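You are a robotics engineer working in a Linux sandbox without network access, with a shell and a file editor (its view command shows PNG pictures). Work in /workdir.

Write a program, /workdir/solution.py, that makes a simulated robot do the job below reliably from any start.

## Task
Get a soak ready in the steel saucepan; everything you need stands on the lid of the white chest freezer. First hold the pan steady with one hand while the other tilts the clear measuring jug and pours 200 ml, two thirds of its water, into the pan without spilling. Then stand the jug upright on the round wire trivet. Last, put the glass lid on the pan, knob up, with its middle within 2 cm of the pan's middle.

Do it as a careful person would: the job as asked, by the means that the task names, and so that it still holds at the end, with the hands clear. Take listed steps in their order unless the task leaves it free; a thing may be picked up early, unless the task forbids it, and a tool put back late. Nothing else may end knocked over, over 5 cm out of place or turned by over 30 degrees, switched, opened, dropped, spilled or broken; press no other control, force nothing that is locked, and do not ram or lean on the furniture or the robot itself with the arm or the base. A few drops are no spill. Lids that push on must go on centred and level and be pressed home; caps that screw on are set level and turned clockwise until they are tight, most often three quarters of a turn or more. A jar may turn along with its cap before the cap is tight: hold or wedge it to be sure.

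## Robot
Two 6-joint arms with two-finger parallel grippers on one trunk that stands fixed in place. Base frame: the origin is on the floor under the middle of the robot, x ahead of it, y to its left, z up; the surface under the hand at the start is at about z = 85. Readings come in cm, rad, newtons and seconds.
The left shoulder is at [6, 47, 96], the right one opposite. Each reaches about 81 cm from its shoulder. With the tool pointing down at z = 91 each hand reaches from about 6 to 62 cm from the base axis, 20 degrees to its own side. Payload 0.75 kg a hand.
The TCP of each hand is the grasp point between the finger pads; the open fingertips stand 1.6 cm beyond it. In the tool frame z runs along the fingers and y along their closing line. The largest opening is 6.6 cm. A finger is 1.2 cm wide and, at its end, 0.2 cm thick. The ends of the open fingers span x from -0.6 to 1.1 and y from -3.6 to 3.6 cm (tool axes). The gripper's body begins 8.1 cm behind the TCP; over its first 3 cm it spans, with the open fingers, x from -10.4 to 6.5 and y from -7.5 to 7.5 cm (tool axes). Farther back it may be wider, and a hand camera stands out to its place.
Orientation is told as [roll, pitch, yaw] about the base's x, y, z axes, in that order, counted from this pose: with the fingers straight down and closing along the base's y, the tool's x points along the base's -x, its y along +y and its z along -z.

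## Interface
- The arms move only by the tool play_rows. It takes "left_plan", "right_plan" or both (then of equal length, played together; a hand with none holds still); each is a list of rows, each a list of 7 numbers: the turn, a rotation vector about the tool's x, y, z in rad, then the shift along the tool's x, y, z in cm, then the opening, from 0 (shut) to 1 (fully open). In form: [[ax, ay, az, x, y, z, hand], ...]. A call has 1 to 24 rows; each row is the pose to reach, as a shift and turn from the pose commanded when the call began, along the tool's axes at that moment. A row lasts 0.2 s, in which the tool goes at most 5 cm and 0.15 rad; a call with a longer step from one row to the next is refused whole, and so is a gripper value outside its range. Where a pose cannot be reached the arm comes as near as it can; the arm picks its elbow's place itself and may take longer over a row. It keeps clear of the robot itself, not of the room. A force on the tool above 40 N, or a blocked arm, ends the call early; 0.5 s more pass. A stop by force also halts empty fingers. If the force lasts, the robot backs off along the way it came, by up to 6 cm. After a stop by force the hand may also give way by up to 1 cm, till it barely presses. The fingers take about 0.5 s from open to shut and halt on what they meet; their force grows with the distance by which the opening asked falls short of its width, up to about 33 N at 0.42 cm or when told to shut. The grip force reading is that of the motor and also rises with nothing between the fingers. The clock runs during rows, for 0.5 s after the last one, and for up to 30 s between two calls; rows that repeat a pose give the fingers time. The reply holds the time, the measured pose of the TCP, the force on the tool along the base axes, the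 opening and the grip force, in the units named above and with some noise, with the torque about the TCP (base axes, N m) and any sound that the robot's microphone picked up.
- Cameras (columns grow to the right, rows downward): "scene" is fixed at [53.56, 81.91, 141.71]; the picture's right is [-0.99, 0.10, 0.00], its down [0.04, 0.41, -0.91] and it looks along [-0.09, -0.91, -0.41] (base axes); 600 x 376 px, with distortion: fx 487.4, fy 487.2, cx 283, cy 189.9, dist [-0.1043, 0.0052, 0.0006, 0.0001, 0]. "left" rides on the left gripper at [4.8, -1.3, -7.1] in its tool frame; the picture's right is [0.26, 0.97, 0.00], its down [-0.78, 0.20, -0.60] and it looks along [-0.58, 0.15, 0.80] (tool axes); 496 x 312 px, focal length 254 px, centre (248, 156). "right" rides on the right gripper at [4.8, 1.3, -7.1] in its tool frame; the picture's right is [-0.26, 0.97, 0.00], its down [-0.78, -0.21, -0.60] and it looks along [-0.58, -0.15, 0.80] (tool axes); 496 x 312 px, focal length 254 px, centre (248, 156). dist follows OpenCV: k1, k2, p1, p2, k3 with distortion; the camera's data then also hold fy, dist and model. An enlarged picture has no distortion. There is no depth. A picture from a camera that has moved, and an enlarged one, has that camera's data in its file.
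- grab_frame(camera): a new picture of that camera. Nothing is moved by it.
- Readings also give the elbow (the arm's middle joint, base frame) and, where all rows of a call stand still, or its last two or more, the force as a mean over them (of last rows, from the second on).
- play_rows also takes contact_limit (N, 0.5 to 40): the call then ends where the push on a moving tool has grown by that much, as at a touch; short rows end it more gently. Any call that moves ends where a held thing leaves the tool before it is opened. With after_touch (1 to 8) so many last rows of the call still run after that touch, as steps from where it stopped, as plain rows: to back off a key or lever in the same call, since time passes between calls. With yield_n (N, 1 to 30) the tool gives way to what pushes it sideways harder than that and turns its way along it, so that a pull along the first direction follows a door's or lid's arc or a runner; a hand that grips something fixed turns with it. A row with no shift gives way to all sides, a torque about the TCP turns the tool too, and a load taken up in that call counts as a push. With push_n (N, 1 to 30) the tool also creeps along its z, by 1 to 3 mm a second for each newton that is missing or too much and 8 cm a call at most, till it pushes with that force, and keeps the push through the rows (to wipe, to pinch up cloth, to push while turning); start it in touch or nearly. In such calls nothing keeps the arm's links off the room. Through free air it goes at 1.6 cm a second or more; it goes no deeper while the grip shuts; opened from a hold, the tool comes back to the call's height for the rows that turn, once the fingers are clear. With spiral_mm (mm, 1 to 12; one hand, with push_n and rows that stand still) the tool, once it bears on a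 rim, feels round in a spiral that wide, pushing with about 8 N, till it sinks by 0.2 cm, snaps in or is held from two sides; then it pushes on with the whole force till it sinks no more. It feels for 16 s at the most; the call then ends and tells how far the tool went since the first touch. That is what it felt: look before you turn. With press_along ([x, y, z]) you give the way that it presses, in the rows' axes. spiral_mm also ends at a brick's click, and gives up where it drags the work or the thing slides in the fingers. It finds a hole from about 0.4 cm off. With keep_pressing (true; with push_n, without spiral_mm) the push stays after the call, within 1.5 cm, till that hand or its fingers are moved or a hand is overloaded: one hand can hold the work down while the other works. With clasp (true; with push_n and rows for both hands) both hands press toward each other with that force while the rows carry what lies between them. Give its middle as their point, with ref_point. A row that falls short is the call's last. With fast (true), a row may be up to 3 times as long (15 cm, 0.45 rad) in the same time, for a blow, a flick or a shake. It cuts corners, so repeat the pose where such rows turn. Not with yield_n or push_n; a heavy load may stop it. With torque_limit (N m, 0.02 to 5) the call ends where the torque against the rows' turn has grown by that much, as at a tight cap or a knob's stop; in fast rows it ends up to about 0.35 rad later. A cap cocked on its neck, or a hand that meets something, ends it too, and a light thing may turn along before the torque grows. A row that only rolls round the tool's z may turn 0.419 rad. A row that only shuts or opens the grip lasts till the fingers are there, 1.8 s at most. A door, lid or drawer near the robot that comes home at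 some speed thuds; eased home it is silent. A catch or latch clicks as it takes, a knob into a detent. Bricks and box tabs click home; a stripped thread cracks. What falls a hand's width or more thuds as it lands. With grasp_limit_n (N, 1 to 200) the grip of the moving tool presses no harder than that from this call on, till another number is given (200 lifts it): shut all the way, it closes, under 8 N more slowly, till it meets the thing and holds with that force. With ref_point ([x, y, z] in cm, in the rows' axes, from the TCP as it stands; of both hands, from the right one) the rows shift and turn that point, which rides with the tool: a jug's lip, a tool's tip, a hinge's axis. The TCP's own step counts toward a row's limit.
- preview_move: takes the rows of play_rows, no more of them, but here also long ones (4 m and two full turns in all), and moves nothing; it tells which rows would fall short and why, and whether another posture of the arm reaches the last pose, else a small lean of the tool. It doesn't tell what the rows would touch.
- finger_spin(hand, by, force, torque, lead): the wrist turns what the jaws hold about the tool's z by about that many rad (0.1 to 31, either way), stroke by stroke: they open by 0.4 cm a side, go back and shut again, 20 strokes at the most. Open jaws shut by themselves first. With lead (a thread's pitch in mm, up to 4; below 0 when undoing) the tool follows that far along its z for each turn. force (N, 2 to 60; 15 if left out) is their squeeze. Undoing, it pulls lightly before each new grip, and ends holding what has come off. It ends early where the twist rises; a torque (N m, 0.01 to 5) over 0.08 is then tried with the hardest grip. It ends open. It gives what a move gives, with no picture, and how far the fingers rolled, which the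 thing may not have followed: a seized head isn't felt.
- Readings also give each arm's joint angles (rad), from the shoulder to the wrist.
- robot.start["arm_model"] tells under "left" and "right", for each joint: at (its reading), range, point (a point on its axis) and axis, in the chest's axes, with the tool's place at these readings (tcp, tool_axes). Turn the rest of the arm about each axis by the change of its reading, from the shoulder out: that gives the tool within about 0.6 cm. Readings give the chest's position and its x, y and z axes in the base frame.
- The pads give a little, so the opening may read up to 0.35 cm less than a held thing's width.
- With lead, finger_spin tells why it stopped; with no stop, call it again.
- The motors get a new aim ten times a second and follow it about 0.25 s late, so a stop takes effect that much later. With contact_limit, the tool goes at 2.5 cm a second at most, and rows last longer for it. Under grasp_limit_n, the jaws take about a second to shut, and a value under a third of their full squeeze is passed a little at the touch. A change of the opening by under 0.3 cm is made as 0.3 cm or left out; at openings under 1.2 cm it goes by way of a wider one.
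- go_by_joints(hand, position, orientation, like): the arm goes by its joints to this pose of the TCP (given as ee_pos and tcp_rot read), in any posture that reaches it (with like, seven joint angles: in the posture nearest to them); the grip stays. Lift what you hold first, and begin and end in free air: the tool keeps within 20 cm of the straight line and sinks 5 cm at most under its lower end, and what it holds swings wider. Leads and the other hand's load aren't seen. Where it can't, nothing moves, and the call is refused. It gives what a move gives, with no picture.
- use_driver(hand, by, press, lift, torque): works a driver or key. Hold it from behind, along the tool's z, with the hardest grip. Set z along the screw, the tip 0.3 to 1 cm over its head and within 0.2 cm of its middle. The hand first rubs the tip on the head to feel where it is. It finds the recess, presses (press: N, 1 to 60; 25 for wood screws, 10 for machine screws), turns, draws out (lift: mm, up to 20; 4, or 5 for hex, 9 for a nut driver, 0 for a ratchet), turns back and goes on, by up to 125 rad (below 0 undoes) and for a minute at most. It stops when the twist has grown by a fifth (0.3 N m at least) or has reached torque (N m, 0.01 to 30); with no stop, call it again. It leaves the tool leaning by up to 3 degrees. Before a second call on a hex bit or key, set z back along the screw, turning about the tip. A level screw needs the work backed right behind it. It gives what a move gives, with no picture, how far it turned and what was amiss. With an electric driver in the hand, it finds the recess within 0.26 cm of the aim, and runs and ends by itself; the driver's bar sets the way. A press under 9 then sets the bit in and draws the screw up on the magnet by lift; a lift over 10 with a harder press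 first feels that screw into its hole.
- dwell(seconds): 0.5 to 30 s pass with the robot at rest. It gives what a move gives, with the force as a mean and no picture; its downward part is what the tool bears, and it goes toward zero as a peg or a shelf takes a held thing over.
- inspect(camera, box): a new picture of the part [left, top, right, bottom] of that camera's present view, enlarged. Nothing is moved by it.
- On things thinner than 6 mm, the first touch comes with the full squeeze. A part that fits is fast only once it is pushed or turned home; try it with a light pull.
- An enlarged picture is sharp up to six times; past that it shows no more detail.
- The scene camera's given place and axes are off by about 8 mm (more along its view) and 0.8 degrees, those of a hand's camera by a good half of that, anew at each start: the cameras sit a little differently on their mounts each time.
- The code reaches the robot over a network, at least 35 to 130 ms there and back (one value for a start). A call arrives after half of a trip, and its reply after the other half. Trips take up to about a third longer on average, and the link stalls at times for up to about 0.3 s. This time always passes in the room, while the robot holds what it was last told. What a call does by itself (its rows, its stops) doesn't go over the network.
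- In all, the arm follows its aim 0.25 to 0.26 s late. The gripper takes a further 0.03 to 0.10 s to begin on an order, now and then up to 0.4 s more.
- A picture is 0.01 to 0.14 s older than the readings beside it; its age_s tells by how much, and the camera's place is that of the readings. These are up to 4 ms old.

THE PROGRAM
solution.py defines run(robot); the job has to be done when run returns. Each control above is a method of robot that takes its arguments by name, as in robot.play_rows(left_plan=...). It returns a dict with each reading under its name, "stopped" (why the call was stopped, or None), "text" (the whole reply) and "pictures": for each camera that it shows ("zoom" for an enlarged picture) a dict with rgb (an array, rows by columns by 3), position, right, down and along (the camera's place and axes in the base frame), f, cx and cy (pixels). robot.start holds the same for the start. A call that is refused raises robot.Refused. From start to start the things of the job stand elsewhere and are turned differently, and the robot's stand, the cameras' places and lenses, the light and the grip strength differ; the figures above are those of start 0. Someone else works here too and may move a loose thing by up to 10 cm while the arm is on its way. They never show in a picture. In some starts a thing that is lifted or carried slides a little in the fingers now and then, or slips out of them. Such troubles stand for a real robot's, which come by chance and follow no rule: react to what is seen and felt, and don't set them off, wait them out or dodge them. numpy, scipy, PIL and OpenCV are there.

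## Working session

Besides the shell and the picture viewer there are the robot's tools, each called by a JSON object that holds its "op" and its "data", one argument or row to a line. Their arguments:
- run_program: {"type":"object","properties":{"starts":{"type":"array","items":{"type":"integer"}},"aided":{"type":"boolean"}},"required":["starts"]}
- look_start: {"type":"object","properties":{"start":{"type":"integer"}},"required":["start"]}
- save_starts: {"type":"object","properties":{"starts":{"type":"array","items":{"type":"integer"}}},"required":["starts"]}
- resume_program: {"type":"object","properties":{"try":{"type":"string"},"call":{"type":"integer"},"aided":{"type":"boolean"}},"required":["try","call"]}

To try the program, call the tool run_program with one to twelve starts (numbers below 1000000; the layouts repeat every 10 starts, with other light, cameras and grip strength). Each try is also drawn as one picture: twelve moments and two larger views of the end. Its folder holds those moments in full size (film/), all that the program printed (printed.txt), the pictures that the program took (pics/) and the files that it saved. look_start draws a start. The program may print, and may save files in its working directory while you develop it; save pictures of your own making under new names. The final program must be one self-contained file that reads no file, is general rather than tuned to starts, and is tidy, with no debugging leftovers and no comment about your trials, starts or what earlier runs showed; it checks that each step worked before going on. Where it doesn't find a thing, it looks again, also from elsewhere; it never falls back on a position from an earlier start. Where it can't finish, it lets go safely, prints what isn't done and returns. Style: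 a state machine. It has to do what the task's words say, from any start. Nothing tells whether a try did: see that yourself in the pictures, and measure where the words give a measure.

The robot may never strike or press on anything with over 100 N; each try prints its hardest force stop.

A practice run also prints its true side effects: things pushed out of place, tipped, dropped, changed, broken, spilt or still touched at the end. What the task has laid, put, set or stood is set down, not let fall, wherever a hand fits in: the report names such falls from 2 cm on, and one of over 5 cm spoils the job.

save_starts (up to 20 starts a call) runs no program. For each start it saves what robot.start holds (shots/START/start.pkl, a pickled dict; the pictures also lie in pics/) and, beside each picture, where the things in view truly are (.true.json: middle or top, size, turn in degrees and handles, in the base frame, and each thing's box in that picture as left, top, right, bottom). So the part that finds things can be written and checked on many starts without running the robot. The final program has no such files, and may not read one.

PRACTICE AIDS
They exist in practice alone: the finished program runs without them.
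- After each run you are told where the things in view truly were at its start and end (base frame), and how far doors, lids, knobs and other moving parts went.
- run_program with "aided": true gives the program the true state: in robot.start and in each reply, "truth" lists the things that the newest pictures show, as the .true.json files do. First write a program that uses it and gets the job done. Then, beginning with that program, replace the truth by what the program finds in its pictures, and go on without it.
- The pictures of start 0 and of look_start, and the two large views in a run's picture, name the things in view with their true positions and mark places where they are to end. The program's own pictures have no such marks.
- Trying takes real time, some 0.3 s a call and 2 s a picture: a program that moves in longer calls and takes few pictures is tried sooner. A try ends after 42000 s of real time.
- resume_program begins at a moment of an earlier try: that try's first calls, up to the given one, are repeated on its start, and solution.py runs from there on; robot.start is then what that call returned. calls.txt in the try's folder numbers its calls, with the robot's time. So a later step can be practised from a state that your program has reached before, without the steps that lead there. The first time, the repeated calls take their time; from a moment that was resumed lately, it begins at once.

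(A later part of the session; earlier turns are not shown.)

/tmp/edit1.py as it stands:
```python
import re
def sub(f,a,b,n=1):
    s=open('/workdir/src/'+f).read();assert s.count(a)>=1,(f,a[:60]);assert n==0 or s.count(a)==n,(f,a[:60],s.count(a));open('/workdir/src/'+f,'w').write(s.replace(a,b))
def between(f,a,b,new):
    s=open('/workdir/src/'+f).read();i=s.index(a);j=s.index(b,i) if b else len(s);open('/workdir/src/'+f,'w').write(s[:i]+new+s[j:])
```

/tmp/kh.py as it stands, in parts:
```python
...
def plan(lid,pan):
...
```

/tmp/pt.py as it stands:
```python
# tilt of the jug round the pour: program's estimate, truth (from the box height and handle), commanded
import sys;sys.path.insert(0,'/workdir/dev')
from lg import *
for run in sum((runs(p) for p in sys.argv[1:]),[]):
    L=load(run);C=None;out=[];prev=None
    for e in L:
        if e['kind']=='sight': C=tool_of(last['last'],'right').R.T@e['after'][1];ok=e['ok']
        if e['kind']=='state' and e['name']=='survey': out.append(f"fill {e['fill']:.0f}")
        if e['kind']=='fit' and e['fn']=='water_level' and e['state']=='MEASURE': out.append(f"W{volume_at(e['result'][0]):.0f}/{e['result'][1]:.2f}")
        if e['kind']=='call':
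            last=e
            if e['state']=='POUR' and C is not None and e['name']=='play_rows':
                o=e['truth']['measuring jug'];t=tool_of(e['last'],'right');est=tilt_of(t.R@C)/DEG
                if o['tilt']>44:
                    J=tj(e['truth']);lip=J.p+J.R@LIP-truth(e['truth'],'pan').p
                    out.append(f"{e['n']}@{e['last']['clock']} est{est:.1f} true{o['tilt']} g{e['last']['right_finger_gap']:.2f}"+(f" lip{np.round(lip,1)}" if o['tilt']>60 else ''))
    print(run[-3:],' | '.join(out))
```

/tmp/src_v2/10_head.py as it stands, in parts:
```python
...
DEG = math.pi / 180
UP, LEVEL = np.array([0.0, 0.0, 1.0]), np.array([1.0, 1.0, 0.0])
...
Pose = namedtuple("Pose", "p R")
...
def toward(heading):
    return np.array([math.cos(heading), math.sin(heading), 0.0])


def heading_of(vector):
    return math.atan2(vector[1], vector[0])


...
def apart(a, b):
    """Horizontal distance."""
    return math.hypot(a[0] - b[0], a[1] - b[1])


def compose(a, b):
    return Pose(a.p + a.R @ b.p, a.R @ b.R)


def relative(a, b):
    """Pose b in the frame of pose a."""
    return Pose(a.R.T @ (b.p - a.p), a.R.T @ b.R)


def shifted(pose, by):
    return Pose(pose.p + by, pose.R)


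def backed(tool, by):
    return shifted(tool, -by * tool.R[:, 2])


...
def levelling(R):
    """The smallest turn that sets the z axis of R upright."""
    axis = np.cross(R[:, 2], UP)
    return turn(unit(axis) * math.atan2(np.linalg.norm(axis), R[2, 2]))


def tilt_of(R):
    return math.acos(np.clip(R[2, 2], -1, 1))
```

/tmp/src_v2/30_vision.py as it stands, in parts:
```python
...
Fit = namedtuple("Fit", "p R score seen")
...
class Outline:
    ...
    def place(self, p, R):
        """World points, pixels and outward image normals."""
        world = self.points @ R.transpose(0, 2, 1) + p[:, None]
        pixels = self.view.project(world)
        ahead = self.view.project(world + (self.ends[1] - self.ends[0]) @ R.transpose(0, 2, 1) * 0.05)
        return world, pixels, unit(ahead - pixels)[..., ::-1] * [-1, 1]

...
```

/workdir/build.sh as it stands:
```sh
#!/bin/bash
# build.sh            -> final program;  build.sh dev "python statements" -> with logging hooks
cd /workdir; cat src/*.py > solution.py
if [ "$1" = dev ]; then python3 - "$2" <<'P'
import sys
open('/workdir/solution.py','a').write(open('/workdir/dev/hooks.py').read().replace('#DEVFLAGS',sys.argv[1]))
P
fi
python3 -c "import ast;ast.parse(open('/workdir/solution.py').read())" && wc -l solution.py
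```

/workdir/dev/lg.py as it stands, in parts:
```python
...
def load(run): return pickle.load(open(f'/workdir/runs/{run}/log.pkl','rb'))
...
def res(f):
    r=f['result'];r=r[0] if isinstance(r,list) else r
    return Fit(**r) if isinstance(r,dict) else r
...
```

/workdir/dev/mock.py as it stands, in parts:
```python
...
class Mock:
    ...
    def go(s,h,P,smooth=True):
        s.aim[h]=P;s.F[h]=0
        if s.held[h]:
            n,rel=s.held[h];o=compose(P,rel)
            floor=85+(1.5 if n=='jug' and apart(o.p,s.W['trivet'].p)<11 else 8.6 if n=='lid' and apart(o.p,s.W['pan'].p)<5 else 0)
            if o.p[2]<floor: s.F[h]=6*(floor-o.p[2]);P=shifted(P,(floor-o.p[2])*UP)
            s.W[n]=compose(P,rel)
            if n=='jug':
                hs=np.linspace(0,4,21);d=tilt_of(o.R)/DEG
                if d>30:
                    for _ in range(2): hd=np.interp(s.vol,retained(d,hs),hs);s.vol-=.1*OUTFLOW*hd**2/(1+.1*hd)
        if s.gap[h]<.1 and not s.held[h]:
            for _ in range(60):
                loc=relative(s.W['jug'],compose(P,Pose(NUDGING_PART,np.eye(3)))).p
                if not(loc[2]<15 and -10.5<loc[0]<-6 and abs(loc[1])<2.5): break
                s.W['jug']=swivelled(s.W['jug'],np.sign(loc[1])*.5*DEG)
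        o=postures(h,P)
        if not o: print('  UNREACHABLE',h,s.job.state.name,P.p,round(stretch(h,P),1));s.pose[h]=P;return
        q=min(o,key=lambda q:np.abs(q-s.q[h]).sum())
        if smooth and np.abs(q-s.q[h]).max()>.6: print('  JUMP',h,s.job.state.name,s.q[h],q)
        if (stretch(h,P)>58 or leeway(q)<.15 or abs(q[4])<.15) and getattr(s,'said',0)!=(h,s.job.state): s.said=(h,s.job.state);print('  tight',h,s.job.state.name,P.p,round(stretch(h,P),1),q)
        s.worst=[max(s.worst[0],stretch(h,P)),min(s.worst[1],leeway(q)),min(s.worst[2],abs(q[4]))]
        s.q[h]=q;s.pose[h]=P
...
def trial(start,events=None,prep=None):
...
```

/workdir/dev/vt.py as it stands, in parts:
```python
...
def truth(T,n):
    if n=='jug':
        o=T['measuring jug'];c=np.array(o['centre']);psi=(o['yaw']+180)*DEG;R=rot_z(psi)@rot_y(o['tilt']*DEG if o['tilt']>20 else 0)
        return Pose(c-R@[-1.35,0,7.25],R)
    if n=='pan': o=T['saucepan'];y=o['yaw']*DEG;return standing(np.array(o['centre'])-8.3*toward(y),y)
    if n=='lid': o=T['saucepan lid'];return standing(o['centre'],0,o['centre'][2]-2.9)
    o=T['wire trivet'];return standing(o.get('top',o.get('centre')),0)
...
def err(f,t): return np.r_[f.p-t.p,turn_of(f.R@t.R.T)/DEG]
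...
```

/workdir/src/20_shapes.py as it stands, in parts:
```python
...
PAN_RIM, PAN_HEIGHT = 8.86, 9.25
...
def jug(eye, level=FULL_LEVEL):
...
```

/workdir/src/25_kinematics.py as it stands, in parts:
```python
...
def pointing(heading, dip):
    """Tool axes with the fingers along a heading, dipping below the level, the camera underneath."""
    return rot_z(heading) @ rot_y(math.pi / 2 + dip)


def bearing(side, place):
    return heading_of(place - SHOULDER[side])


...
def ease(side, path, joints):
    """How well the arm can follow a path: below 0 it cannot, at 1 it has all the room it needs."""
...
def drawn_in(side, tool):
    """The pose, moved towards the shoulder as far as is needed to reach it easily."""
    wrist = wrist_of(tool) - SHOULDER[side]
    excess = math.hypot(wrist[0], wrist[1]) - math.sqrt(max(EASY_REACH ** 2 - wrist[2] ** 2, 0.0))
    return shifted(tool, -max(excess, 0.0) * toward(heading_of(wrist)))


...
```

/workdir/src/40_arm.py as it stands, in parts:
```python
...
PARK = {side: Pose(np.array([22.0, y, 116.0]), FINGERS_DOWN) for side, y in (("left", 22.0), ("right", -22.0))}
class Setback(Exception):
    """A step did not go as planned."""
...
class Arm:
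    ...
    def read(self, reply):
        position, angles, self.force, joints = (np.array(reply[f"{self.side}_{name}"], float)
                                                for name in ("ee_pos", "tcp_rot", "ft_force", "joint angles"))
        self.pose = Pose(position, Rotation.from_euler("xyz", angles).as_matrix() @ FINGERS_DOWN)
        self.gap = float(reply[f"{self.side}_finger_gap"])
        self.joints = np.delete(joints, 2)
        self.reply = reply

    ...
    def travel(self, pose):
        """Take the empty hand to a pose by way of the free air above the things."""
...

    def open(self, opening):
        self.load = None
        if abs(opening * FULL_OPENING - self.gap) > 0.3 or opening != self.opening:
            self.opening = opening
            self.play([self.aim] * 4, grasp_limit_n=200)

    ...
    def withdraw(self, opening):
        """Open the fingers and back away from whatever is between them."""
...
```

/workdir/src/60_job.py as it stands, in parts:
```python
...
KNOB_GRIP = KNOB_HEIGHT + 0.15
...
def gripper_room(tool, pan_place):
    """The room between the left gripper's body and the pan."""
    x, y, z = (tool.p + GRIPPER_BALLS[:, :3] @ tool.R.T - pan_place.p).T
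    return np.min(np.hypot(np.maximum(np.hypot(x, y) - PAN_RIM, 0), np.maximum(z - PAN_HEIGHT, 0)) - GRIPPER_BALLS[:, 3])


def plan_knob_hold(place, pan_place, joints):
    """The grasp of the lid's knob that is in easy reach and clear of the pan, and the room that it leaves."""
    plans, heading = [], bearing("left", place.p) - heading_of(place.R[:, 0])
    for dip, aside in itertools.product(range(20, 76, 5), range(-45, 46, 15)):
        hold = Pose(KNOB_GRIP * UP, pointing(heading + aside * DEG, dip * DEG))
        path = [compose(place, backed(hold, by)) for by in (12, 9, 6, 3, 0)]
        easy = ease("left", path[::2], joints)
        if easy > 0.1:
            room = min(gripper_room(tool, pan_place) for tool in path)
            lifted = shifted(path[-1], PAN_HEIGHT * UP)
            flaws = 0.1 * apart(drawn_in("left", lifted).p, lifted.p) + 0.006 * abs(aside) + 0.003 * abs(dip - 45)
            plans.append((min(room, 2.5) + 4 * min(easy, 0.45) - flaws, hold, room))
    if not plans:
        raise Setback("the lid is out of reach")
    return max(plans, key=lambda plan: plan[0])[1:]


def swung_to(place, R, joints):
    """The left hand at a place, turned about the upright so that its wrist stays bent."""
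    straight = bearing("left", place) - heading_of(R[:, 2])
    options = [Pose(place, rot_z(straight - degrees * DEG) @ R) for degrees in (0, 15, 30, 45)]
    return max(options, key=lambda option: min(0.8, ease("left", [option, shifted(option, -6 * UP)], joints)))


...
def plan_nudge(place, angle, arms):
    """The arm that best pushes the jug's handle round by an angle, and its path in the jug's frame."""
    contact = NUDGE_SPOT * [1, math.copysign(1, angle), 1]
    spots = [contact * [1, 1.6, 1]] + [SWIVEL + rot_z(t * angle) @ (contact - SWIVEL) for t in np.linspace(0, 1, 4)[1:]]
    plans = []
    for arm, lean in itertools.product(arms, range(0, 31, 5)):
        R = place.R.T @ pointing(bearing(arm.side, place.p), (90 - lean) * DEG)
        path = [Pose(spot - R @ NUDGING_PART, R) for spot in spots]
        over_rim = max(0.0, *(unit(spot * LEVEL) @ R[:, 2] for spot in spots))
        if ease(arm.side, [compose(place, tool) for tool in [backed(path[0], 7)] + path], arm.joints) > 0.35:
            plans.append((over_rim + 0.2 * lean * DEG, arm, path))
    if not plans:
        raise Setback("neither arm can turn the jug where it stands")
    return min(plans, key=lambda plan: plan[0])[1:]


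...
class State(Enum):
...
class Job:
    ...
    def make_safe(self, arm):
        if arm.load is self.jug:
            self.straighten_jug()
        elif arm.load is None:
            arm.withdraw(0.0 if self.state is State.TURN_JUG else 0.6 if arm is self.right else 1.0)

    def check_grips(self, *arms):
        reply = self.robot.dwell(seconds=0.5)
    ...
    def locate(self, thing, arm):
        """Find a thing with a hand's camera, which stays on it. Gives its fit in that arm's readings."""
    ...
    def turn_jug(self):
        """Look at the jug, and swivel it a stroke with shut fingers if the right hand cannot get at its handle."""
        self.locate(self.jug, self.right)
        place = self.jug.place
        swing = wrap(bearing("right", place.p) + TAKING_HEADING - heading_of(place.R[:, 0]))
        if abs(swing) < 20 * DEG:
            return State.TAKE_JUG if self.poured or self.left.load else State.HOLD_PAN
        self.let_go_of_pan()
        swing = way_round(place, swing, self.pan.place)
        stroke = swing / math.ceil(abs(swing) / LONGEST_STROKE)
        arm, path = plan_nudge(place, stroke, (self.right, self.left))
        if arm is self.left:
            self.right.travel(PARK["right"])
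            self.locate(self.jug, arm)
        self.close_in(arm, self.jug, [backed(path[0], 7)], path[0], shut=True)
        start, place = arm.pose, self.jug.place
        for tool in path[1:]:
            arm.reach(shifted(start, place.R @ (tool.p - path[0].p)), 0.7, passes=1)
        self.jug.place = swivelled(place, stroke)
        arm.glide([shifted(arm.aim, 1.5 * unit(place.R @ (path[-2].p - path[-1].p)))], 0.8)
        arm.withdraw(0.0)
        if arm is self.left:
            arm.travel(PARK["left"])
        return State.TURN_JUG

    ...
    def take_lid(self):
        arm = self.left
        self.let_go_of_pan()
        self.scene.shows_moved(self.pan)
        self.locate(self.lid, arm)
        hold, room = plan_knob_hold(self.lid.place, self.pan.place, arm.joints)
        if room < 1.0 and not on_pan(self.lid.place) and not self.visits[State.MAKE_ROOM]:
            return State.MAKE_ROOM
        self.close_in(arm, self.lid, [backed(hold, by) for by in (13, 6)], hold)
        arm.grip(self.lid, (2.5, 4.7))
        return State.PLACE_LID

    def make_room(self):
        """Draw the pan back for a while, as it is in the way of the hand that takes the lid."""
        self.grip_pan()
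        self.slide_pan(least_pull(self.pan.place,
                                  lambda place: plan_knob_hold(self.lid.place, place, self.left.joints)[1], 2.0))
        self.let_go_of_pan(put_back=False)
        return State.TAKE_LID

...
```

```bash
cd /workdir && cat > /tmp/e3.py <<'E'
exec(open('/tmp/edit1.py').read())
f='60_job.py'
between(f,'def plan_knob_hold','def swung_to','''def plan_knob_hold(place, pan_place, joints):
    """The grasp of the lid's knob that is best within reach and clear of the pan, and its margin in cm."""
    plans, heading = [], bearing("left", place.p) - heading_of(place.R[:, 0])
    for dip, aside in itertools.product(range(20, 76, 5), range(-45, 46, 15)):
        hold = Pose(KNOB_GRIP * UP, pointing(heading + aside * DEG, dip * DEG))
        path = [compose(place, backed(hold, by)) for by in (12, 9, 6, 3, 0)]
        easy = ease("left", path[::2], joints)
        if easy > 0.1:
            margin = min(2.5, *(gripper_room(tool, pan_place) for tool in path)) - 4 * max(0.45 - easy, 0.0)
            lifted = shifted(path[-1], PAN_HEIGHT * UP)
            flaws = 0.1 * apart(drawn_in("left", lifted).p, lifted.p) + 0.006 * abs(aside) + 0.003 * abs(dip - 45)
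            plans.append((margin - flaws, hold, margin))
    if not plans:
        raise Setback("the lid is out of reach")
    return max(plans, key=lambda plan: plan[0])[1:]


''')
sub(f,'hold, room = plan_knob_hold','hold, margin = plan_knob_hold')
sub(f,'if room < 1.0 and','if margin < 1.0 and')
sub(f,'self.left.joints)[1], 2.0))','self.left.joints)[1], 2.3))')
sub(f,'''            arm.withdraw(0.0 if self.state is State.TURN_JUG else 0.6 if arm is self.right else 1.0)
''','''            arm.withdraw(0.0 if self.state is State.TURN_JUG else 0.6 if arm is self.right else 1.0)
            arm.park()
''')
sub(f,'''        if ease(arm.side, [compose(place, tool) for tool in [backed(path[0], 7)] + path], arm.joints) > 0.35:
            plans.append((over_rim + 0.2 * lean * DEG, arm, path))''','''        easy = ease(arm.side, [compose(place, tool) for tool in [backed(path[0], 7)] + path], arm.joints)
        if easy > 0.1:
            plans.append((over_rim + 0.2 * lean * DEG + 5 * max(0.4 - easy, 0.0), arm, path))''')
sub(f,'''            self.locate(self.jug, arm)
        self.close_in''','''            self.locate(self.jug, arm)
            if apart(self.jug.place.p, place.p) > 3.0:
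                raise Setback("the jug has been moved")
        self.close_in''')
s=open('/workdir/src/'+f).read()
s=re.sub(r'([\w.]+)\.travel\(PARK\[[^\]]+\]\)',r'\1.park()',s)
open('/workdir/src/'+f,'w').write(s)
f='40_arm.py'
sub(f,'    def open(self, opening):','''    def park(self):
        if np.linalg.norm(self.pose.p - PARK[self.side].p) > 2.0:
            self.travel(PARK[self.side])

    def open(self, opening):''')
E
python3 /tmp/e3.py && ./build.sh && grep -n "park\|PARK" src/60_job.py | wc -l
python3 - <<'E'
s=open('/workdir/dev/mock.py').read()
s=s.replace("            s.W[n]=compose(P,rel)\n","            if n=='pan' and apart(s.W['lid'].p,s.W['pan'].p)<3: s.W['lid']=shifted(s.W['lid'],(compose(P,rel).p-s.W['pan'].p))\n            s.W[n]=compose(P,rel)\n")
open('/workdir/dev/mock.py','w').write(s)
E
cat > /tmp/mc.py <<'E'
# random moves of one thing by the other person, in the mock
import sys,io,contextlib;sys.path.insert(0,'/workdir/dev')
from mock import *
rng=np.random.default_rng(int(sys.argv[1]))
RAD={'jug':7.5,'pan':9,'lid':9,'trivet':11.5}
def free(W,n,p):
    if not(27+RAD[n]*.7<p[0]<82-RAD[n]*.7): return False
    for k in W:
        if k!=n and apart(W[k].p,p)<RAD[k]+RAD[n]+.5: return False
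    P=p if n=='pan' else W['pan'].p
    for k in W:
        if k!='pan':
            q=p if k==n else W[k].p
            if P[0]-26<q[0]<P[0] and abs(q[1]-P[1])<RAD[k]+2: return False
    return True
for i in range(int(sys.argv[2])):
    s=i%10;n=['jug','pan','lid','trivet'][(i//10)%4];W=Mock(s).W
    while True:
        d=rng.uniform(5,10)*toward(rng.uniform(0,6.3))
        if free(W,n,W[n].p+d): break
    def ev(m,h): m.W[n]=shifted(m.W[n],d)
    key={'jug':('TAKE_JUG',1,2) if s not in(3,5,7,8,9) else('TURN_JUG',1,2),'pan':('HOLD_PAN',1,2),'lid':('TAKE_LID',1,5),'trivet':('PLACE_JUG',1,1)}[n]
    b=io.StringIO()
    with contextlib.redirect_stdout(b): m=trial(s,{key:ev})
    t=b.getvalue();bad=[l for l in dict.fromkeys(t.split('\n')[:-2]) if not l.startswith(('Done','Poured','The lid is')) and 'no longer' not in l and 'been moved' not in l]
    if bad or m.job.visits[State.MAKE_ROOM]: print(s,n,(W[n].p+d)[:2],'ROOM' if m.job.visits[State.MAKE_ROOM] else '',*[l[:120] for l in bad[:4]],sep=' | ')
E
time python3 /tmp/mc.py 0 80
```

```text
1541 solution.py
11
7 | jug | [ 34.07 -10.07] |  |   tight right TURN_JUG [ 47.91 -21.67 107.3 ] 58.1 [ 0.54  0.52  0.77  0.    1.85 -0.2 ]
3 | pan | [49.21 13.87] | ROOM
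6 | pan | [52.37  6.41] | ROOM
0 | lid | [75.48 10.21] |  | TAKE_LID: the lid is out of reach | Not done: putting the lid on.
1 | lid | [75.07  9.67] |  | TAKE_LID: the lid is out of reach | Not done: putting the lid on.
3 | lid | [74.79 11.47] | ROOM |   tight left TAKE_LID [ 63.94  17.08 107.45] 49.9 [ 0.48  0.4   1.4   0.    0.11 -0.  ] |   tight left PLACE_LID [74.49 11.63 91.39] 58.4 [ 0.48  1.07  0.74  0.    0.11 -0.  ]
7 | jug | [ 32.27 -20.83] |  |   tight right TURN_JUG [ 47.91 -21.67 107.3 ] 58.1 [ 0.54  0.52  0.77  0.    1.85 -0.2 ]
0 | lid | [74.88  9.45] |  | TAKE_LID: the lid is out of reach | Not done: putting the lid on.
2 | lid | [73.97 10.65] |  |   tight left TAKE_LID [73.38 11.2  90.56] 58.4 [ 0.4   1.09  0.73  1.23  0.35 -1.33] |   tight left PLACE_LID [73.63 10.8  91.39] 58.8 [ 0.41  1.1   0.68  1.12  0.36 -1.22]
3 | lid | [70.39  6.14] | ROOM |   tight left TAKE_LID [70.39  6.14 90.27] 58.3 [ 0.48  1.09  0.74  1.25  0.34 -1.35] |   tight left PLACE_LID [70.11  6.29 91.39] 58.1 [ 0.48  1.05  0.77  1.24  0.34 -1.34]
real	0m41.127s
user	0m40.471s
sys	0m0.794s
```

```bash
cd /workdir && ./build.sh dev ""
```

```text
1629 solution.py
```

{"op": "run_program", "data": {
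  "starts": [120,118,121,124,126],
  "aided": true
}}

```text
start 120: the program ran to its end; ended at 155 s after 153 calls; force stops 0; side effects: none; picture: runs/021_start120/film.png
truly, at the start (base frame, cm): saucepan middle [38.7, 12.3, 89.9], turned -180.0 degrees; measuring jug middle [39.6, -18.0, 92.2], turned -107.0 degrees; wire trivet top [63.0, -10.0, 86.5], turned 145.0 degrees; saucepan lid middle [72.1, 14.0, 87.9], turned -13.0 degrees; chest freezer lid middle [53.8, 10.0, 82.2], turned to -0.0 degrees (shut 0.0, open 80.0)
truly, at the end (base frame, cm): saucepan middle [38.5, 12.5, 89.9], turned 180.0 degrees; measuring jug middle [62.8, -11.6, 93.7], turned -99.0 degrees; wire trivet top [63.0, -10.0, 86.5], turned 145.0 degrees; saucepan lid middle [46.7, 12.4, 96.5], turned -40.0 degrees
truly, parts that move: chest freezer lid turns from 0 (shut) to 80 (open) degrees: -0 at the start, -0 to -0 on the way, -0 at the end
Poured 204 ml, by the water left in the jug.
The lid is 0.3 cm from the pan's middle and leans by 2 degrees.
Done.
survey@3/0.0 turn_jug@13/1.3 hold_pan@16/5.2 take_jug@28/20.3 pour@46/40.5 measure@56/56.7 place_jug@59/59.5 check_jug@73/72.9 take_lid@81/81.4 place_lid@103/104.7 check_lid@148/151.4 finish@152/152.5 154.7

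start 118: the program ran to its end; ended at 261 s after 262 calls; force stops 0; side effects: none; picture: runs/021_start118/film.png
truly, at the start (base frame, cm): saucepan middle [38.7, 12.3, 89.9], turned -180.0 degrees; measuring jug middle [37.4, -13.0, 92.2], turned 168.0 degrees; wire trivet top [63.0, -10.0, 86.5], turned 145.0 degrees; saucepan lid middle [69.0, 27.0, 87.9], turned 75.0 degrees; chest freezer lid middle [53.8, 10.0, 82.2], turned to -0.0 degrees (shut 0.0, open 80.0)
truly, at the end (base frame, cm): saucepan middle [38.4, 11.9, 89.9], turned -179.0 degrees; measuring jug middle [62.3, -13.3, 93.7], turned -100.0 degrees; wire trivet top [63.0, -10.0, 86.5], turned 145.0 degrees; saucepan lid middle [46.6, 12.1, 96.5], turned 33.0 degrees
truly, parts that move: chest freezer lid turns from 0 (shut) to 80 (open) degrees: -0 at the start, -0 to -0 on the way, -0 at the end
Poured 218 ml, by the water left in the jug.
TAKE_LID: the lid does not show where it was
The lid is 0.3 cm from the pan's middle and leans by 1 degrees.
Done.
survey@3/0.0 turn_jug@22/9.0 turn_jug@42/32.1 turn_jug@61/54.9 hold_pan@65/58.7 take_jug@77/73.8 pour@97/93.6 measure@107/109.9 place_jug@113/115.9 check_jug@134/135.5 take_lid@160/152.7 take_lid@185/180.7 place_lid@200/195.6 check_lid@257/257.0 finish@261/258.1 260.5

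start 121: the program ran to its end; ended at 137 s after 131 calls; force stops 0; side effects: none; picture: runs/021_start121/film.png
truly, at the start (base frame, cm): saucepan middle [38.7, 12.3, 89.9], turned -180.0 degrees; measuring jug middle [34.6, -8.8, 92.2], turned -82.0 degrees; wire trivet top [63.0, -10.0, 86.5], turned 145.0 degrees; saucepan lid middle [70.8, 18.1, 87.9], turned -50.0 degrees; chest freezer lid middle [53.8, 10.0, 82.2], turned to -0.0 degrees (shut 0.0, open 80.0)
truly, at the end (base frame, cm): saucepan middle [38.7, 12.3, 89.9], turned 180.0 degrees; measuring jug middle [63.1, -11.3, 93.7], turned -100.0 degrees; wire trivet top [63.0, -10.0, 86.5], turned 145.0 degrees; saucepan lid middle [47.0, 12.2, 96.5], turned -81.0 degrees
truly, parts that move: chest freezer lid turns from 0 (shut) to 80 (open) degrees: -0 at the start, -0 to -0 on the way, -0 at the end
Poured 211 ml, by the water left in the jug.
The lid is 0.4 cm from the pan's middle and leans by 2 degrees.
Done.
survey@3/0.0 turn_jug@13/1.4 hold_pan@16/5.5 take_jug@28/20.5 pour@45/39.8 measure@55/55.8 place_jug@58/58.8 check_jug@72/72.2 take_lid@81/81.2 place_lid@102/104.1 check_lid@126/133.3 finish@130/134.4 136.6

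start 124: the program ran to its end; ended at 207 s after 193 calls; force stops 0; side effects: none; picture: runs/021_start124/film.png
truly, at the start (base frame, cm): saucepan middle [38.7, 12.3, 89.9], turned -180.0 degrees; measuring jug middle [35.1, -8.8, 92.2], turned -99.0 degrees; wire trivet top [63.0, -10.0, 86.5], turned 145.0 degrees; saucepan lid middle [67.9, 15.4, 87.9], turned -180.0 degrees; chest freezer lid middle [53.8, 10.0, 82.2], turned to -0.0 degrees (shut 0.0, open 80.0)
truly, at the end (base frame, cm): saucepan middle [42.5, 8.0, 89.9], turned -179.0 degrees; measuring jug middle [63.2, -11.4, 93.7], turned -101.0 degrees; wire trivet top [63.0, -10.0, 86.5], turned 145.0 degrees; saucepan lid middle [50.9, 8.0, 96.5], turned 169.0 degrees
truly, parts that move: chest freezer lid turns from 0 (shut) to 80 (open) degrees: -0 at the start, -0 to -0 on the way, -0 at the end
HOLD_PAN: the pan has been moved
Poured 217 ml, by the water left in the jug.
PLACE_LID: the left arm was stopped: stopped in row 11 (left hand): the held thing left the tool; the commanded pose is now the measured one
Recovering: the left hand has lost the lid
The lid is 0.8 cm from the pan's middle and leans by 7 degrees.
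Done.
survey@3/0.0 turn_jug@13/1.5 hold_pan@16/5.6 hold_pan@35/25.5 take_jug@48/40.6 pour@66/61.1 measure@76/77.0 place_jug@79/79.5 check_jug@94/94.5 take_lid@102/103.3 place_lid@122/125.9 place_lid@134/144.1 take_lid@134/144.1 place_lid@150/160.2 check_lid@188/203.1 finish@192/204.4 206.6

start 126: the program ran to its end; ended at 149 s after 148 calls; force stops 0; side effects: none; picture: runs/021_start126/film.png
truly, at the start (base frame, cm): saucepan middle [38.7, 2.3, 89.9], turned -180.0 degrees; measuring jug middle [37.6, -20.7, 92.2], turned -106.0 degrees; wire trivet top [63.0, -20.0, 86.5], turned 145.0 degrees; saucepan lid middle [70.4, 11.5, 87.9], turned -55.0 degrees; chest freezer lid middle [53.8, 0.0, 82.2], turned to -0.0 degrees (shut 0.0, open 80.0); wire trivet middle [63.0, -20.0, 85.7], turned -180.0 degrees
truly, at the end (base frame, cm): saucepan middle [38.7, 2.4, 89.9], turned 179.0 degrees; measuring jug middle [63.3, -21.4, 93.7], turned -107.0 degrees; wire trivet top [63.0, -20.0, 86.5], turned 145.0 degrees; saucepan lid middle [46.9, 2.2, 96.6], turned -89.0 degrees
truly, parts that move: chest freezer lid turns from 0 (shut) to 80 (open) degrees: -0 at the start, -0 to -0 on the way, -0 at the end
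Poured 211 ml, by the water left in the jug.
The lid is 0.4 cm from the pan's middle and leans by 2 degrees.
Done.
survey@3/0.0 turn_jug@13/2.0 hold_pan@16/6.0 take_jug@33/23.9 pour@49/43.0 measure@59/58.2 place_jug@62/61.0 check_jug@77/75.7 take_lid@84/83.9 place_lid@107/109.3 check_lid@143/145.9 finish@147/147.0 149.3
```

```bash
cd /workdir && python3 /tmp/pt.py '021*' '018*' | cut -c1-420
```

```text
118 fill 301 | 101@101.1 est43.9 true45 g0.57 | 103@102.7 est50.0 true51 g0.57 | 105@104.9 est76.5 true78 g0.57 lip[ 0.3 -4.  10.9] | 106@107.3 est51.0 true52 g0.56 | W82/0.63
120 fill 296 | 52@49.9 est49.8 true50 g0.49 | 54@51.9 est76.8 true77 g0.49 lip[ 1.3 -3.1 12.1] | 55@54.1 est51.0 true51 g0.48 | W92/0.53
121 fill 296 | 51@49.1 est49.8 true50 g0.55 | 53@51.1 est76.6 true78 g0.55 lip[ 1.5 -1.7 11.8] | 54@53.2 est51.4 true53 g0.53 | W86/0.57
124 fill 299 | 72@70.0 est49.6 true50 g0.56 | 74@71.9 est77.3 true78 g0.56 lip[ 0.4 -4.2 12. ] | 75@74.3 est51.5 true52 g0.56 | W82/0.55
126 fill 299 | 55@51.3 est49.9 true50 g0.59 | 57@53.2 est76.3 true77 g0.59 lip[ 1.4 -1.9 12.1] | 58@55.4 est51.1 true51 g0.59 | W89/0.64
120 fill 296 | 68@71.9 est49.8 true49 g0.55 | 70@74.0 est76.8 true76 g0.55 lip[ 2.5 -2.4 11.7] | 71@76.3 est51.2 true51 g0.53 | W113/0.57
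```

View /workdir/runs/021_start118/film.png

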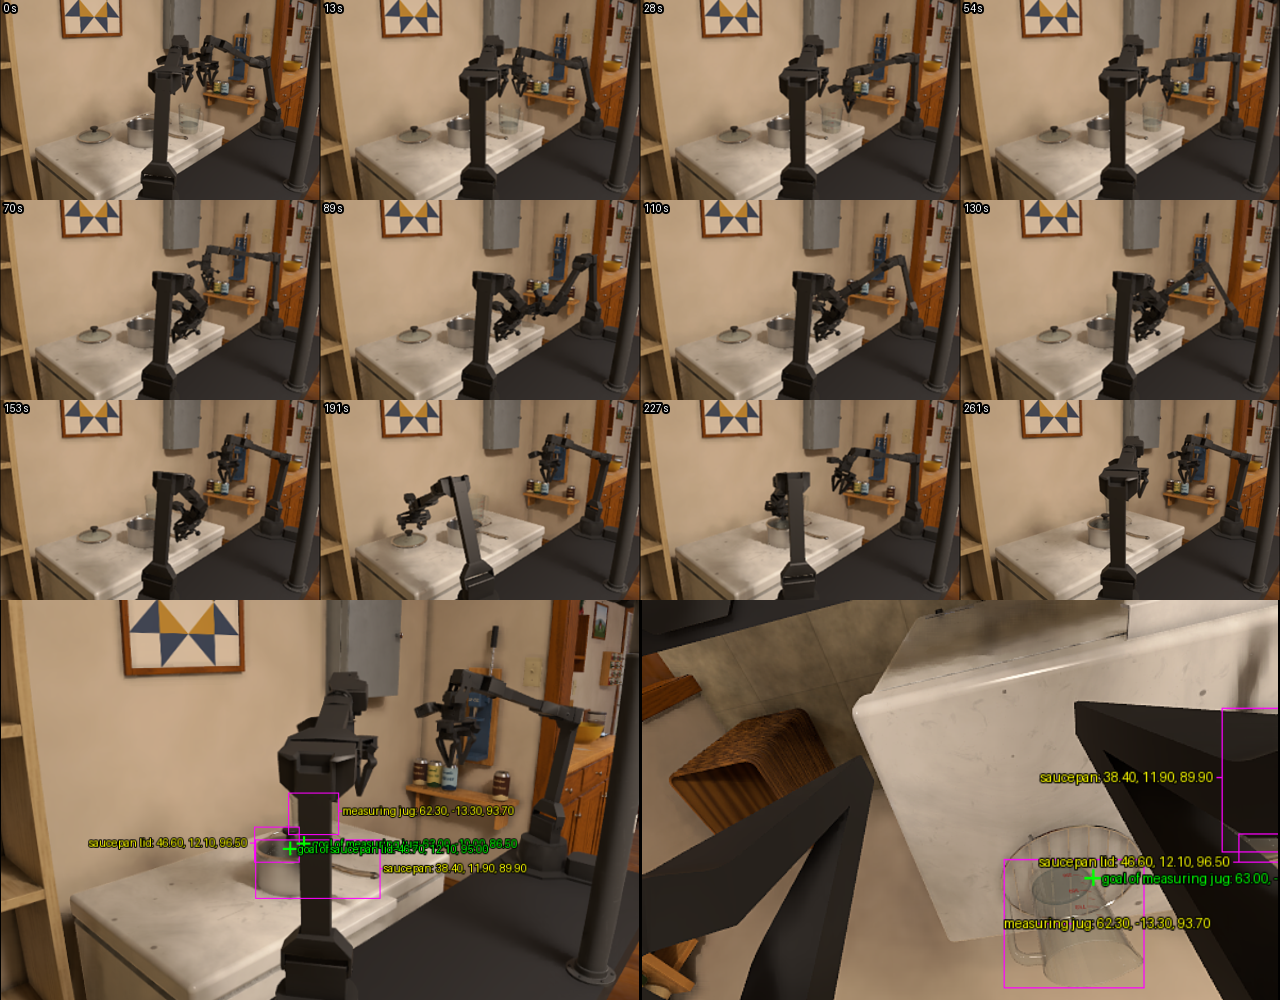

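```bash
cd /workdir && cat > /tmp/lt.py <<'E'
# lid placement: what the observer saw against the truth
import sys;sys.path.insert(0,'/workdir/dev')
from lg import *
for run in sum((runs(p) for p in sys.argv[1:]),[]):
    print('##',run);pan_seen=None;line=''
    for e in load(run):
        if e['kind']=='call':
            c=e
            if e['state'] in('PLACE_LID',) and 'clock' in e['reply'] and 'left_plan' in e['kw']:
                T=e['truth'];d=truth(T,'lid').p-truth(T,'pan').p-8.6*UP;line+=f" {d[2]:.1f}"
        if e['kind']=='fit' and e['state'] in('PLACE_LID','CHECK_LID'):
            T=c['truth'];d=truth(T,'lid').p-truth(T,'pan').p-8.6*UP;f=res(e)
            if e['fn']=='polish': ps=Fit(**e['args'][0])
            if e['shape']=='pan' and e['fn'] in('fit_near','fit_turned') and c['kw'].get('camera')=='right': print(c['n'],e['fn'],'pan',f'{f.score:.2f}',err(f,truth(T,'pan')))
            if e['shape']=='lid_band':
                lv=levelling(ps.R);print(c['n'],'z:'+line,'| seen',lv@(f.p-ps.p)-8.6*UP,f"t{tilt_of(lv@f.R)/DEG:.0f} s{f.score:.2f}",'true',d,T['saucepan lid']['tilt']);line=''
            if e['shape']=='lid' and e['state']=='CHECK_LID':
                g=Pose(**e['args'][0]);r=relative(g,f);print(c['n'],'z:'+line,'| check',r.p,f"t{tilt_of(r.R)/DEG:.0f} s{f.score:.2f}",'true',d,T['saucepan lid']['tilt'])
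E
python3 /tmp/lt.py '021*' | cut -c1-200
```

```text
## 021_start118
204 fit_turned pan 0.72 [ 0.52 -2.06 -1.24 -1.77  0.42 -2.17]
204 fit_near pan 0.72 [ 0.49 -2.07 -1.23 -1.82  0.55 -2.01]
209 z: 2.4 6.1 7.7 6.5 | seen [ 0.67 -1.12  6.43] t2 s0.72 true [ 0.6 -1.   6.5] 1
212 z: 2.8 2.9 | seen [0.3  0.63 1.57] t6 s0.61 true [-0.1  0.2  2.9] 2
215 z: 3.8 4.4 | seen [-0.38 -0.59  4.36] t1 s0.69 true [-0.4 -0.5  4.4] 1
219 z: 4.1 3.6 3.6 | seen [0.08 0.17 3.52] t2 s0.67 true [0.  0.3 3.6] 2
230 z: 2.8 2.1 1.6 1.0 0.5 0.3 0.1 0.1 0.1 0.1 | seen [ 0.3   0.45 -0.14] t1 s0.52 true [0.1  0.06 0.1 ] 0
241 z: -0.0 0.1 0.4 0.4 0.6 0.4 0.4 0.4 0.4 0.1 | seen [-0.43  0.14 -0.12] t1 s0.55 true [-0.2   0.06  0.1 ] 0
260 fit_turned pan 0.62 [ 0.2  -2.   -0.87 -1.46  0.74 -0.87]
260 fit_near pan 0.62 [ 0.31 -1.9  -0.93 -1.7   0.24 -1.14]
261 z: 1.1 1.2 1.3 1.5 1.2 0.7 0.6 0.4 0.3 0.3 0.3 -0.0 -0.0 -0.0 -0.0 | check [-0.32 -0.1  -0.34] t1 s0.63 true [-0.1   0.06 -0.  ] 0
## 021_start120
106 fit_turned pan 0.61 [ 0.3   1.96  1.51  2.37 -2.23  0.68]
106 fit_near pan 0.62 [ 0.31  1.93  1.56  2.41 -2.36  0.58]
111 z: 2.8 6.6 9.0 7.3 | seen [-1.36  0.45  7.33] t3 s0.60 true [-1.4   0.94  7.3 ] 2
115 z: 3.7 2.5 2.6 | seen [0.2  0.53 1.54] t6 s0.62 true [-0.1   0.74  2.6 ] 0
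119 z: 2.9 3.4 4.5 | seen [-0.15 -0.39  4.48] t5 s0.66 true [-0.3  -0.36  4.5 ] 6
123 z: 4.2 3.9 3.7 | seen [0.03 0.21 3.65] t5 s0.66 true [-0.1   0.24  3.7 ] 6
133 z: 2.0 1.4 0.8 0.7 0.5 0.3 0.1 0.1 0.1 | seen [ 0.06  0.25 -0.17] t1 s0.50 true [-0.   0.1  0.1] 0
144 z: 0.1 0.1 0.4 0.4 0.7 0.6 0.4 0.2 0.2 0.1 | seen [-0.08  0.17 -0.2 ] t1 s0.52 true [-0.1 -0.1  0.1] 0
151 fit_turned pan 0.56 [ 0.18  1.83  1.68  1.02 -3.33 -0.03]
151 fit_near pan 0.56 [ 0.14  1.8   1.7   1.07 -3.18  0.14]
152 z: -0.0 -0.0 -0.0 | check [-0.21  0.23 -0.17] t2 s0.66 true [-0.1 -0.1 -0. ] 0
## 021_start121
105 fit_turned pan 0.67 [-0.97  1.35  0.45  3.56  2.13 -2.33]
105 fit_near pan 0.67 [-0.99  1.34  0.46  3.56  2.24 -2.18]
110 z: 2.3 6.6 9.0 8.0 | seen [-0.42 -0.27  8.  ] t7 s0.62 true [-0.6  0.1  7.9] 5
113 z: 2.9 3.0 | seen [-0.16  0.06  3.06] t3 s0.66 true [-0.1  0.   3. ] 3
122 z: 2.2 1.6 0.9 0.4 0.2 0.1 -0.0 -0.0 | seen [ 0.07 -0.08 -0.16] t1 s0.54 true [ 0.  -0.1 -0. ] 0
129 fit_turned pan 0.52 [-0.88  1.35  0.72  1.96  1.34 -0.87]
129 fit_near pan 0.53 [-0.92  1.35  0.74  2.11  1.53 -0.55]
130 z: -0.0 -0.0 -0.0 | check [-0.2   0.38 -0.19] t2 s0.65 true [ 0.  -0.1 -0. ] 0
## 021_start124
125 fit_turned pan 0.69 [ 1.43 -0.43 -0.05  0.27 -1.16 -3.47]
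125 fit_near pan 0.69 [ 1.46 -0.42 -0.06  0.27 -1.35 -3.71]
155 fit_turned pan 0.75 [ 1.01  0.03 -0.15  0.57 -0.65 -3.14]
155 fit_near pan 0.49 [   0.98    0.02   -0.14    0.95    0.88 -174.21]
160 z: -8.6 -8.6 -8.6 -8.6 2.1 6.3 8.2 7.4 | seen [ 0.88 -0.05  7.45] t2 s0.61 true [0.8 0.2 7.4] 2
164 z: 4.0 3.3 3.0 | seen [-0.18  0.17  2.92] t0 s0.61 true [-0.2  0.3  3. ] 1
173 z: 2.1 1.5 0.9 0.4 0.3 0.1 0.1 0.1 | seen [-0.15  0.2  -0.27] t3 s0.58 true [0.   0.06 0.1 ] 0
184 z: 0.1 0.2 0.6 0.7 0.9 1.0 0.7 0.5 0.4 0.2 | seen [ 0.06 -0.13 -0.09] t3 s0.56 true [ 0.1  -0.24  0.2 ] 1
191 fit_turned pan 0.58 [ 1.29 -0.92 -0.27 -3.65 -1.28 -3.13]
191 fit_near pan 0.58 [ 1.34 -0.88 -0.33 -3.69 -1.21 -3.07]
192 z: -0.0 -0.0 -0.0 | check [-0.74 -0.24 -0.1 ] t7 s0.59 true [ 0.1  -0.14 -0.  ] 0
## 021_start126
113 fit_turned pan 0.70 [-0.27 -0.08 -0.19  1.39  1.14 -1.73]
113 fit_near pan 0.69 [-0.17 -0.05 -0.25  1.39  0.64 -2.35]
118 z: 1.4 5.9 8.4 7.0 | seen [ 0.28 -0.43  7.1 ] t3 s0.68 true [ 0.1  -0.16  7.  ] 3
121 z: 4.4 2.8 | seen [-0.13  0.5   1.64] t7 s0.62 true [-0.3   0.44  2.6 ] 2
125 z: 2.2 3.0 4.5 | seen [ 0.05 -0.5   4.52] t5 s0.67 true [-0.3  -0.46  4.5 ] 7
129 z: 3.9 3.3 3.2 | seen [-0.05  0.35  3.16] t5 s0.61 true [-0.4   0.24  3.2 ] 6
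139 z: 3.3 3.5 3.5 2.1 1.5 1.1 1.0 0.8 0.6 | seen [ 0.05 -0.01  0.34] t2 s0.56 true [-0.3  -0.16  0.6 ] 4
146 fit_turned pan 0.56 [-0.17 -0.02 -0.04 -0.31  0.37 -1.53]
146 fit_near pan 0.57 [-0.12  0.02 -0.03 -0.07  0.09 -1.78]
147 z: 0.1 0.1 0.1 | check [-0.2   0.36 -0.11] t2 s0.68 true [-0.1  -0.06  0.1 ] 0
```

```bash
cd /workdir && python3 dev/lg.py 021_start118 98 186 | cut -c1-150 | grep -v "play\|go_b" | head -90
```

```text
99 POUR inspect scene 
     fit_near jug 0.54 0.31 [-1.48  1.48  1.54] [ 0.2 -0.8  1. ] cpu 0.2
102 POUR inspect scene 
     fit_near jug 0.72 0.27 [-1.34  1.19  1.28] [ 0.8 -1.9 -2.2] cpu 0.2
104 POUR inspect scene 
     fit_near jug 0.63 0.29 [-1.61  1.35  1.37] [ 0.4 -0.8 -0.5] cpu 0.2
109 MEASURE dwel r  112.8 [ 61.98 -22.06 100.71] gap 0.57 F [-12.5 -11.3   0.2] q [ 0.66  0.54  1.57 -1.88  0.89  2.23] 
110 MEASURE inspect scene 
     fit_near jug 0.60 0.34 [-0.95  0.9   1.53] [-0.6 -1.5  0. ] cpu 0.2
112 MEASURE dwel r  115.9 [ 58.64 -20.49 100.53] gap 0.57 F [-15.3 -16.4  -1.3] q [ 0.81  0.73  1.24 -1.52  1.36  2.  ] 
113 MEASURE inspect scene 
     fit_near jug 0.61 0.41 [-0.42  0.54  1.38] [-1.3 -1.9 -0.1] cpu 0.2
     water 82 0.63
114 PLACE_JUG inspect scene 
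     fit_near round_trivet 0.55 0.24 [2.51 1.91 0.71] [ -0.   -0.3 178.1] cpu 0.1
     fit_turned trivet 0.47 0.23 [2.52 1.88 0.7 ] [ 0.2 -0.1  2. ] cpu 0.0
115 PLACE_JUG inspect scene 
     find_round round_trivet 0.55 0.36 [3.9  1.8  0.26] [-0.2  0.2  1. ] cpu 0.1
116 PLACE_JUG inspect scene 
     fit_near round_trivet 0.33 0.53 [ 5.47  4.4  -0.62] [0. 0. 1.] cpu 0.1
     fit_turned trivet 0.29 0.39 [ 5.43  4.39 -0.6 ] [ 0.1 -0.1 88.5] cpu 0.0
117 PLACE_JUG inspect scene 
     fit_near round_trivet 0.36 0.46 [ 5.89  3.96 -0.81] [ 0.  -0.1  0.3] cpu 0.1
     fit_turned trivet 0.33 0.34 [ 5.7   4.22 -0.71] [  0.    0.1 167. ] cpu 0.0
118 PLACE_JUG inspect scene 
     fit_near round_trivet 0.32 0.51 [-24.89 -12.14  -0.02] [  0.2   0.1 -12.3] cpu 0.1
     fit_turned trivet 0.21 0.48 [-24.88 -12.1   -0.01] [ 0.2 -0.1 64.9] cpu 0.0
120 PLACE_JUG inspect scene 
     fit_near jug 0.62 0.31 [-0.99  0.72  1.5 ] [ 0.3  1.9 -0.4] cpu 0.2
135 CHECK_JUG inspect scene 
     fit_near round_trivet 0.60 0.32 [-0.5  -0.01  1.24] [ -0.6  -0.6 178.1] cpu 0.1
     fit_turned trivet 0.54 0.26 [-0.26 -0.3   1.11] [ 0.4 -0.5 21.8] cpu 0.0
136 CHECK_JUG inspect scene 
     find_round round_trivet 0.49 0.46 [-25.06 -12.3   -0.06] [ -0.    0.2 -12. ] cpu 0.1
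137 CHECK_JUG inspect scene 
     fit_near round_trivet 0.32 0.51 [-24.84 -12.2   -0.05] [  0.2   0.  -12. ] cpu 0.1
     fit_turned trivet 0.20 0.48 [-24.86 -12.16  -0.03] [ 0.2 -0.1 50.8] cpu 0.0
138 CHECK_JUG inspect scene 
     fit_near round_trivet 0.30 0.51 [-24.91 -12.06  -0.  ] [  0.1   0.1 -12.3] cpu 0.1
     fit_turned trivet 0.19 0.47 [-24.93 -12.06   0.02] [   0.1    0.3 -129.4] cpu 0.0
139 CHECK_JUG inspect scene 
     fit_near round_trivet 0.33 0.50 [-24.79 -12.29  -0.08] [  0.2   0.  -11.7] cpu 0.1
     fit_turned trivet 0.20 0.48 [-24.8  -12.3   -0.08] [   0.1    0.2 -128.9] cpu 0.0
140 CHECK_JUG inspect scene 
     fit_near round_trivet 0.61 0.32 [-0.52  0.01  1.25] [ -0.6  -0.6 178.1] cpu 0.1
     fit_turned trivet 0.55 0.26 [-0.25 -0.32  1.12] [   0.7    0.6 -158. ] cpu 0.0
141 CHECK_JUG inspect scene 
     find_round round_trivet 0.48 0.46 [-25.03 -12.37  -0.07] [  0.    0.2 -12. ] cpu 0.1
142 CHECK_JUG inspect scene 
     fit_near round_trivet 0.33 0.51 [-24.83 -12.28  -0.07] [  0.2   0.1 -12. ] cpu 0.1
     fit_turned trivet 0.21 0.48 [-24.83 -12.28  -0.06] [   0.1    0.3 -129.1] cpu 0.0
143 CHECK_JUG inspect scene 
     fit_near round_trivet 0.31 0.51 [-24.9  -12.19  -0.03] [  0.2   0.1 -12.3] cpu 0.1
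     fit_turned trivet 0.21 0.50 [-24.79 -12.42  -0.13] [  0.2   0.2 -33.3] cpu 0.0
144 CHECK_JUG inspect scene 
     fit_near round_trivet 0.38 0.38 [ 4.24  0.85 -0.02] [-0.1  0.1 -0.2] cpu 0.1
     fit_turned trivet 0.34 0.33 [ 4.28  0.84 -0.01] [ -0.2   0.1 -98.8] cpu 0.0
149 CHECK_JUG grab_frame right 
     find_round round_trivet 0.71 0.86 [-0.98 -2.23 -0.2 ] [-1.4  4.4  3.6] cpu 0.1
     fit_turned trivet 0.63 0.88 [-0.44 -1.45 -1.15] [-1.2  1.6 -1.7] cpu 0.0
     fit_near trivet 0.63 0.88 [-0.44 -1.45 -1.15] [  2.5   1.9 178.3] cpu 0.1
150 CHECK_JUG inspect scene 
     fit_near round_jug 0.45 0.35 [-0.35  0.11  1.29] [ 0.4 -0.1 -0.4] cpu 0.2
     fit_turned jug 0.40 0.34 [ 0.26 -0.47  0.99] [   0.5   -0.2 -105.5] cpu 0.1
151 CHECK_JUG inspect scene 
     find_round round_jug 0.31 0.51 [ 11.06 -11.18  -1.5 ] [  0.1  -0.3 -81.5] cpu 0.3
152 CHECK_JUG inspect scene 
     fit_near round_jug 0.23 0.55 [ 11.47 -11.34  -0.75] [  0.4  -0.1 -81.5] cpu 0.2
     fit_turned jug 0.20 0.48 [ 11.29 -11.16  -0.71] [   0.6    0.1 -107.7] cpu 0.1
153 CHECK_JUG inspect scene 
     fit_near round_jug 0.41 0.36 [ 10.44 -10.74  -3.85] [  0.   -0.2 -81.4] cpu 0.2
     fit_turned jug 0.34 0.36 [ 10.47 -10.77  -3.85] [  -0.1   -0.3 -107.9] cpu 0.1
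154 CHECK_JUG inspect scene 
     fit_near round_jug 0.41 0.36 [ 8.89 -9.16 -3.08] [ -0.   -0.3 -81.6] cpu 0.2
     fit_turned jug 0.33 0.36 [ 9.15 -9.43 -3.21] [  -0.1   -0.6 -108.2] cpu 0.1
158 CHECK_JUG grab_frame right 
     find_round round_jug 0.53 0.92 [-0.5  -0.93 -0.75] [ -2.4  -0.3 -83.7] cpu 0.2
     fit_turned jug 0.57 0.91 [-0.56 -1.01 -0.69] [-1.4  1.7 -1.1] cpu 0.1
     fit_near jug 0.57 0.91 [-0.56 -1.01 -0.69] [-1.4  1.6 -1. ] cpu 0.3
165 TAKE_LID inspect scene 
     fit_near round_pan 0.83 0.41 [-0.78  0.59  1.22] [-0.3 -0.3  0.4] cpu 0.1
     fit_turned pan 0.75 0.49 [-1.02  0.83  1.34] [ 0.  -0.5  1.2] cpu 0.0
166 TAKE_LID inspect scene 
     fit_near lid 0.71 1.00 [-0.58  0.43  1.21] [-0.2  0.1 12.3] cpu 0.1
169 TAKE_LID grab_frame left 
     find_round lid 0.79 0.92 [ 0.4   0.75 -0.06] [ 1.  -0.1  1.2] cpu 0.1
     fit_near lid 0.78 0.91 [ 0.41  0.75 -0.07] [ 1.1 -0.3 12.3] cpu 0.2
175 TAKE_LID grab_frame left 
     fit_near lid 0.64 0.66 [-0.12 -0.39  0.07] [-0.  -0.  12.3] cpu 0.1
     fit_near lid 0.64 0.66 [-0.15 -0.39  0.09] [ 0.   0.  12.3] cpu 0.1
```

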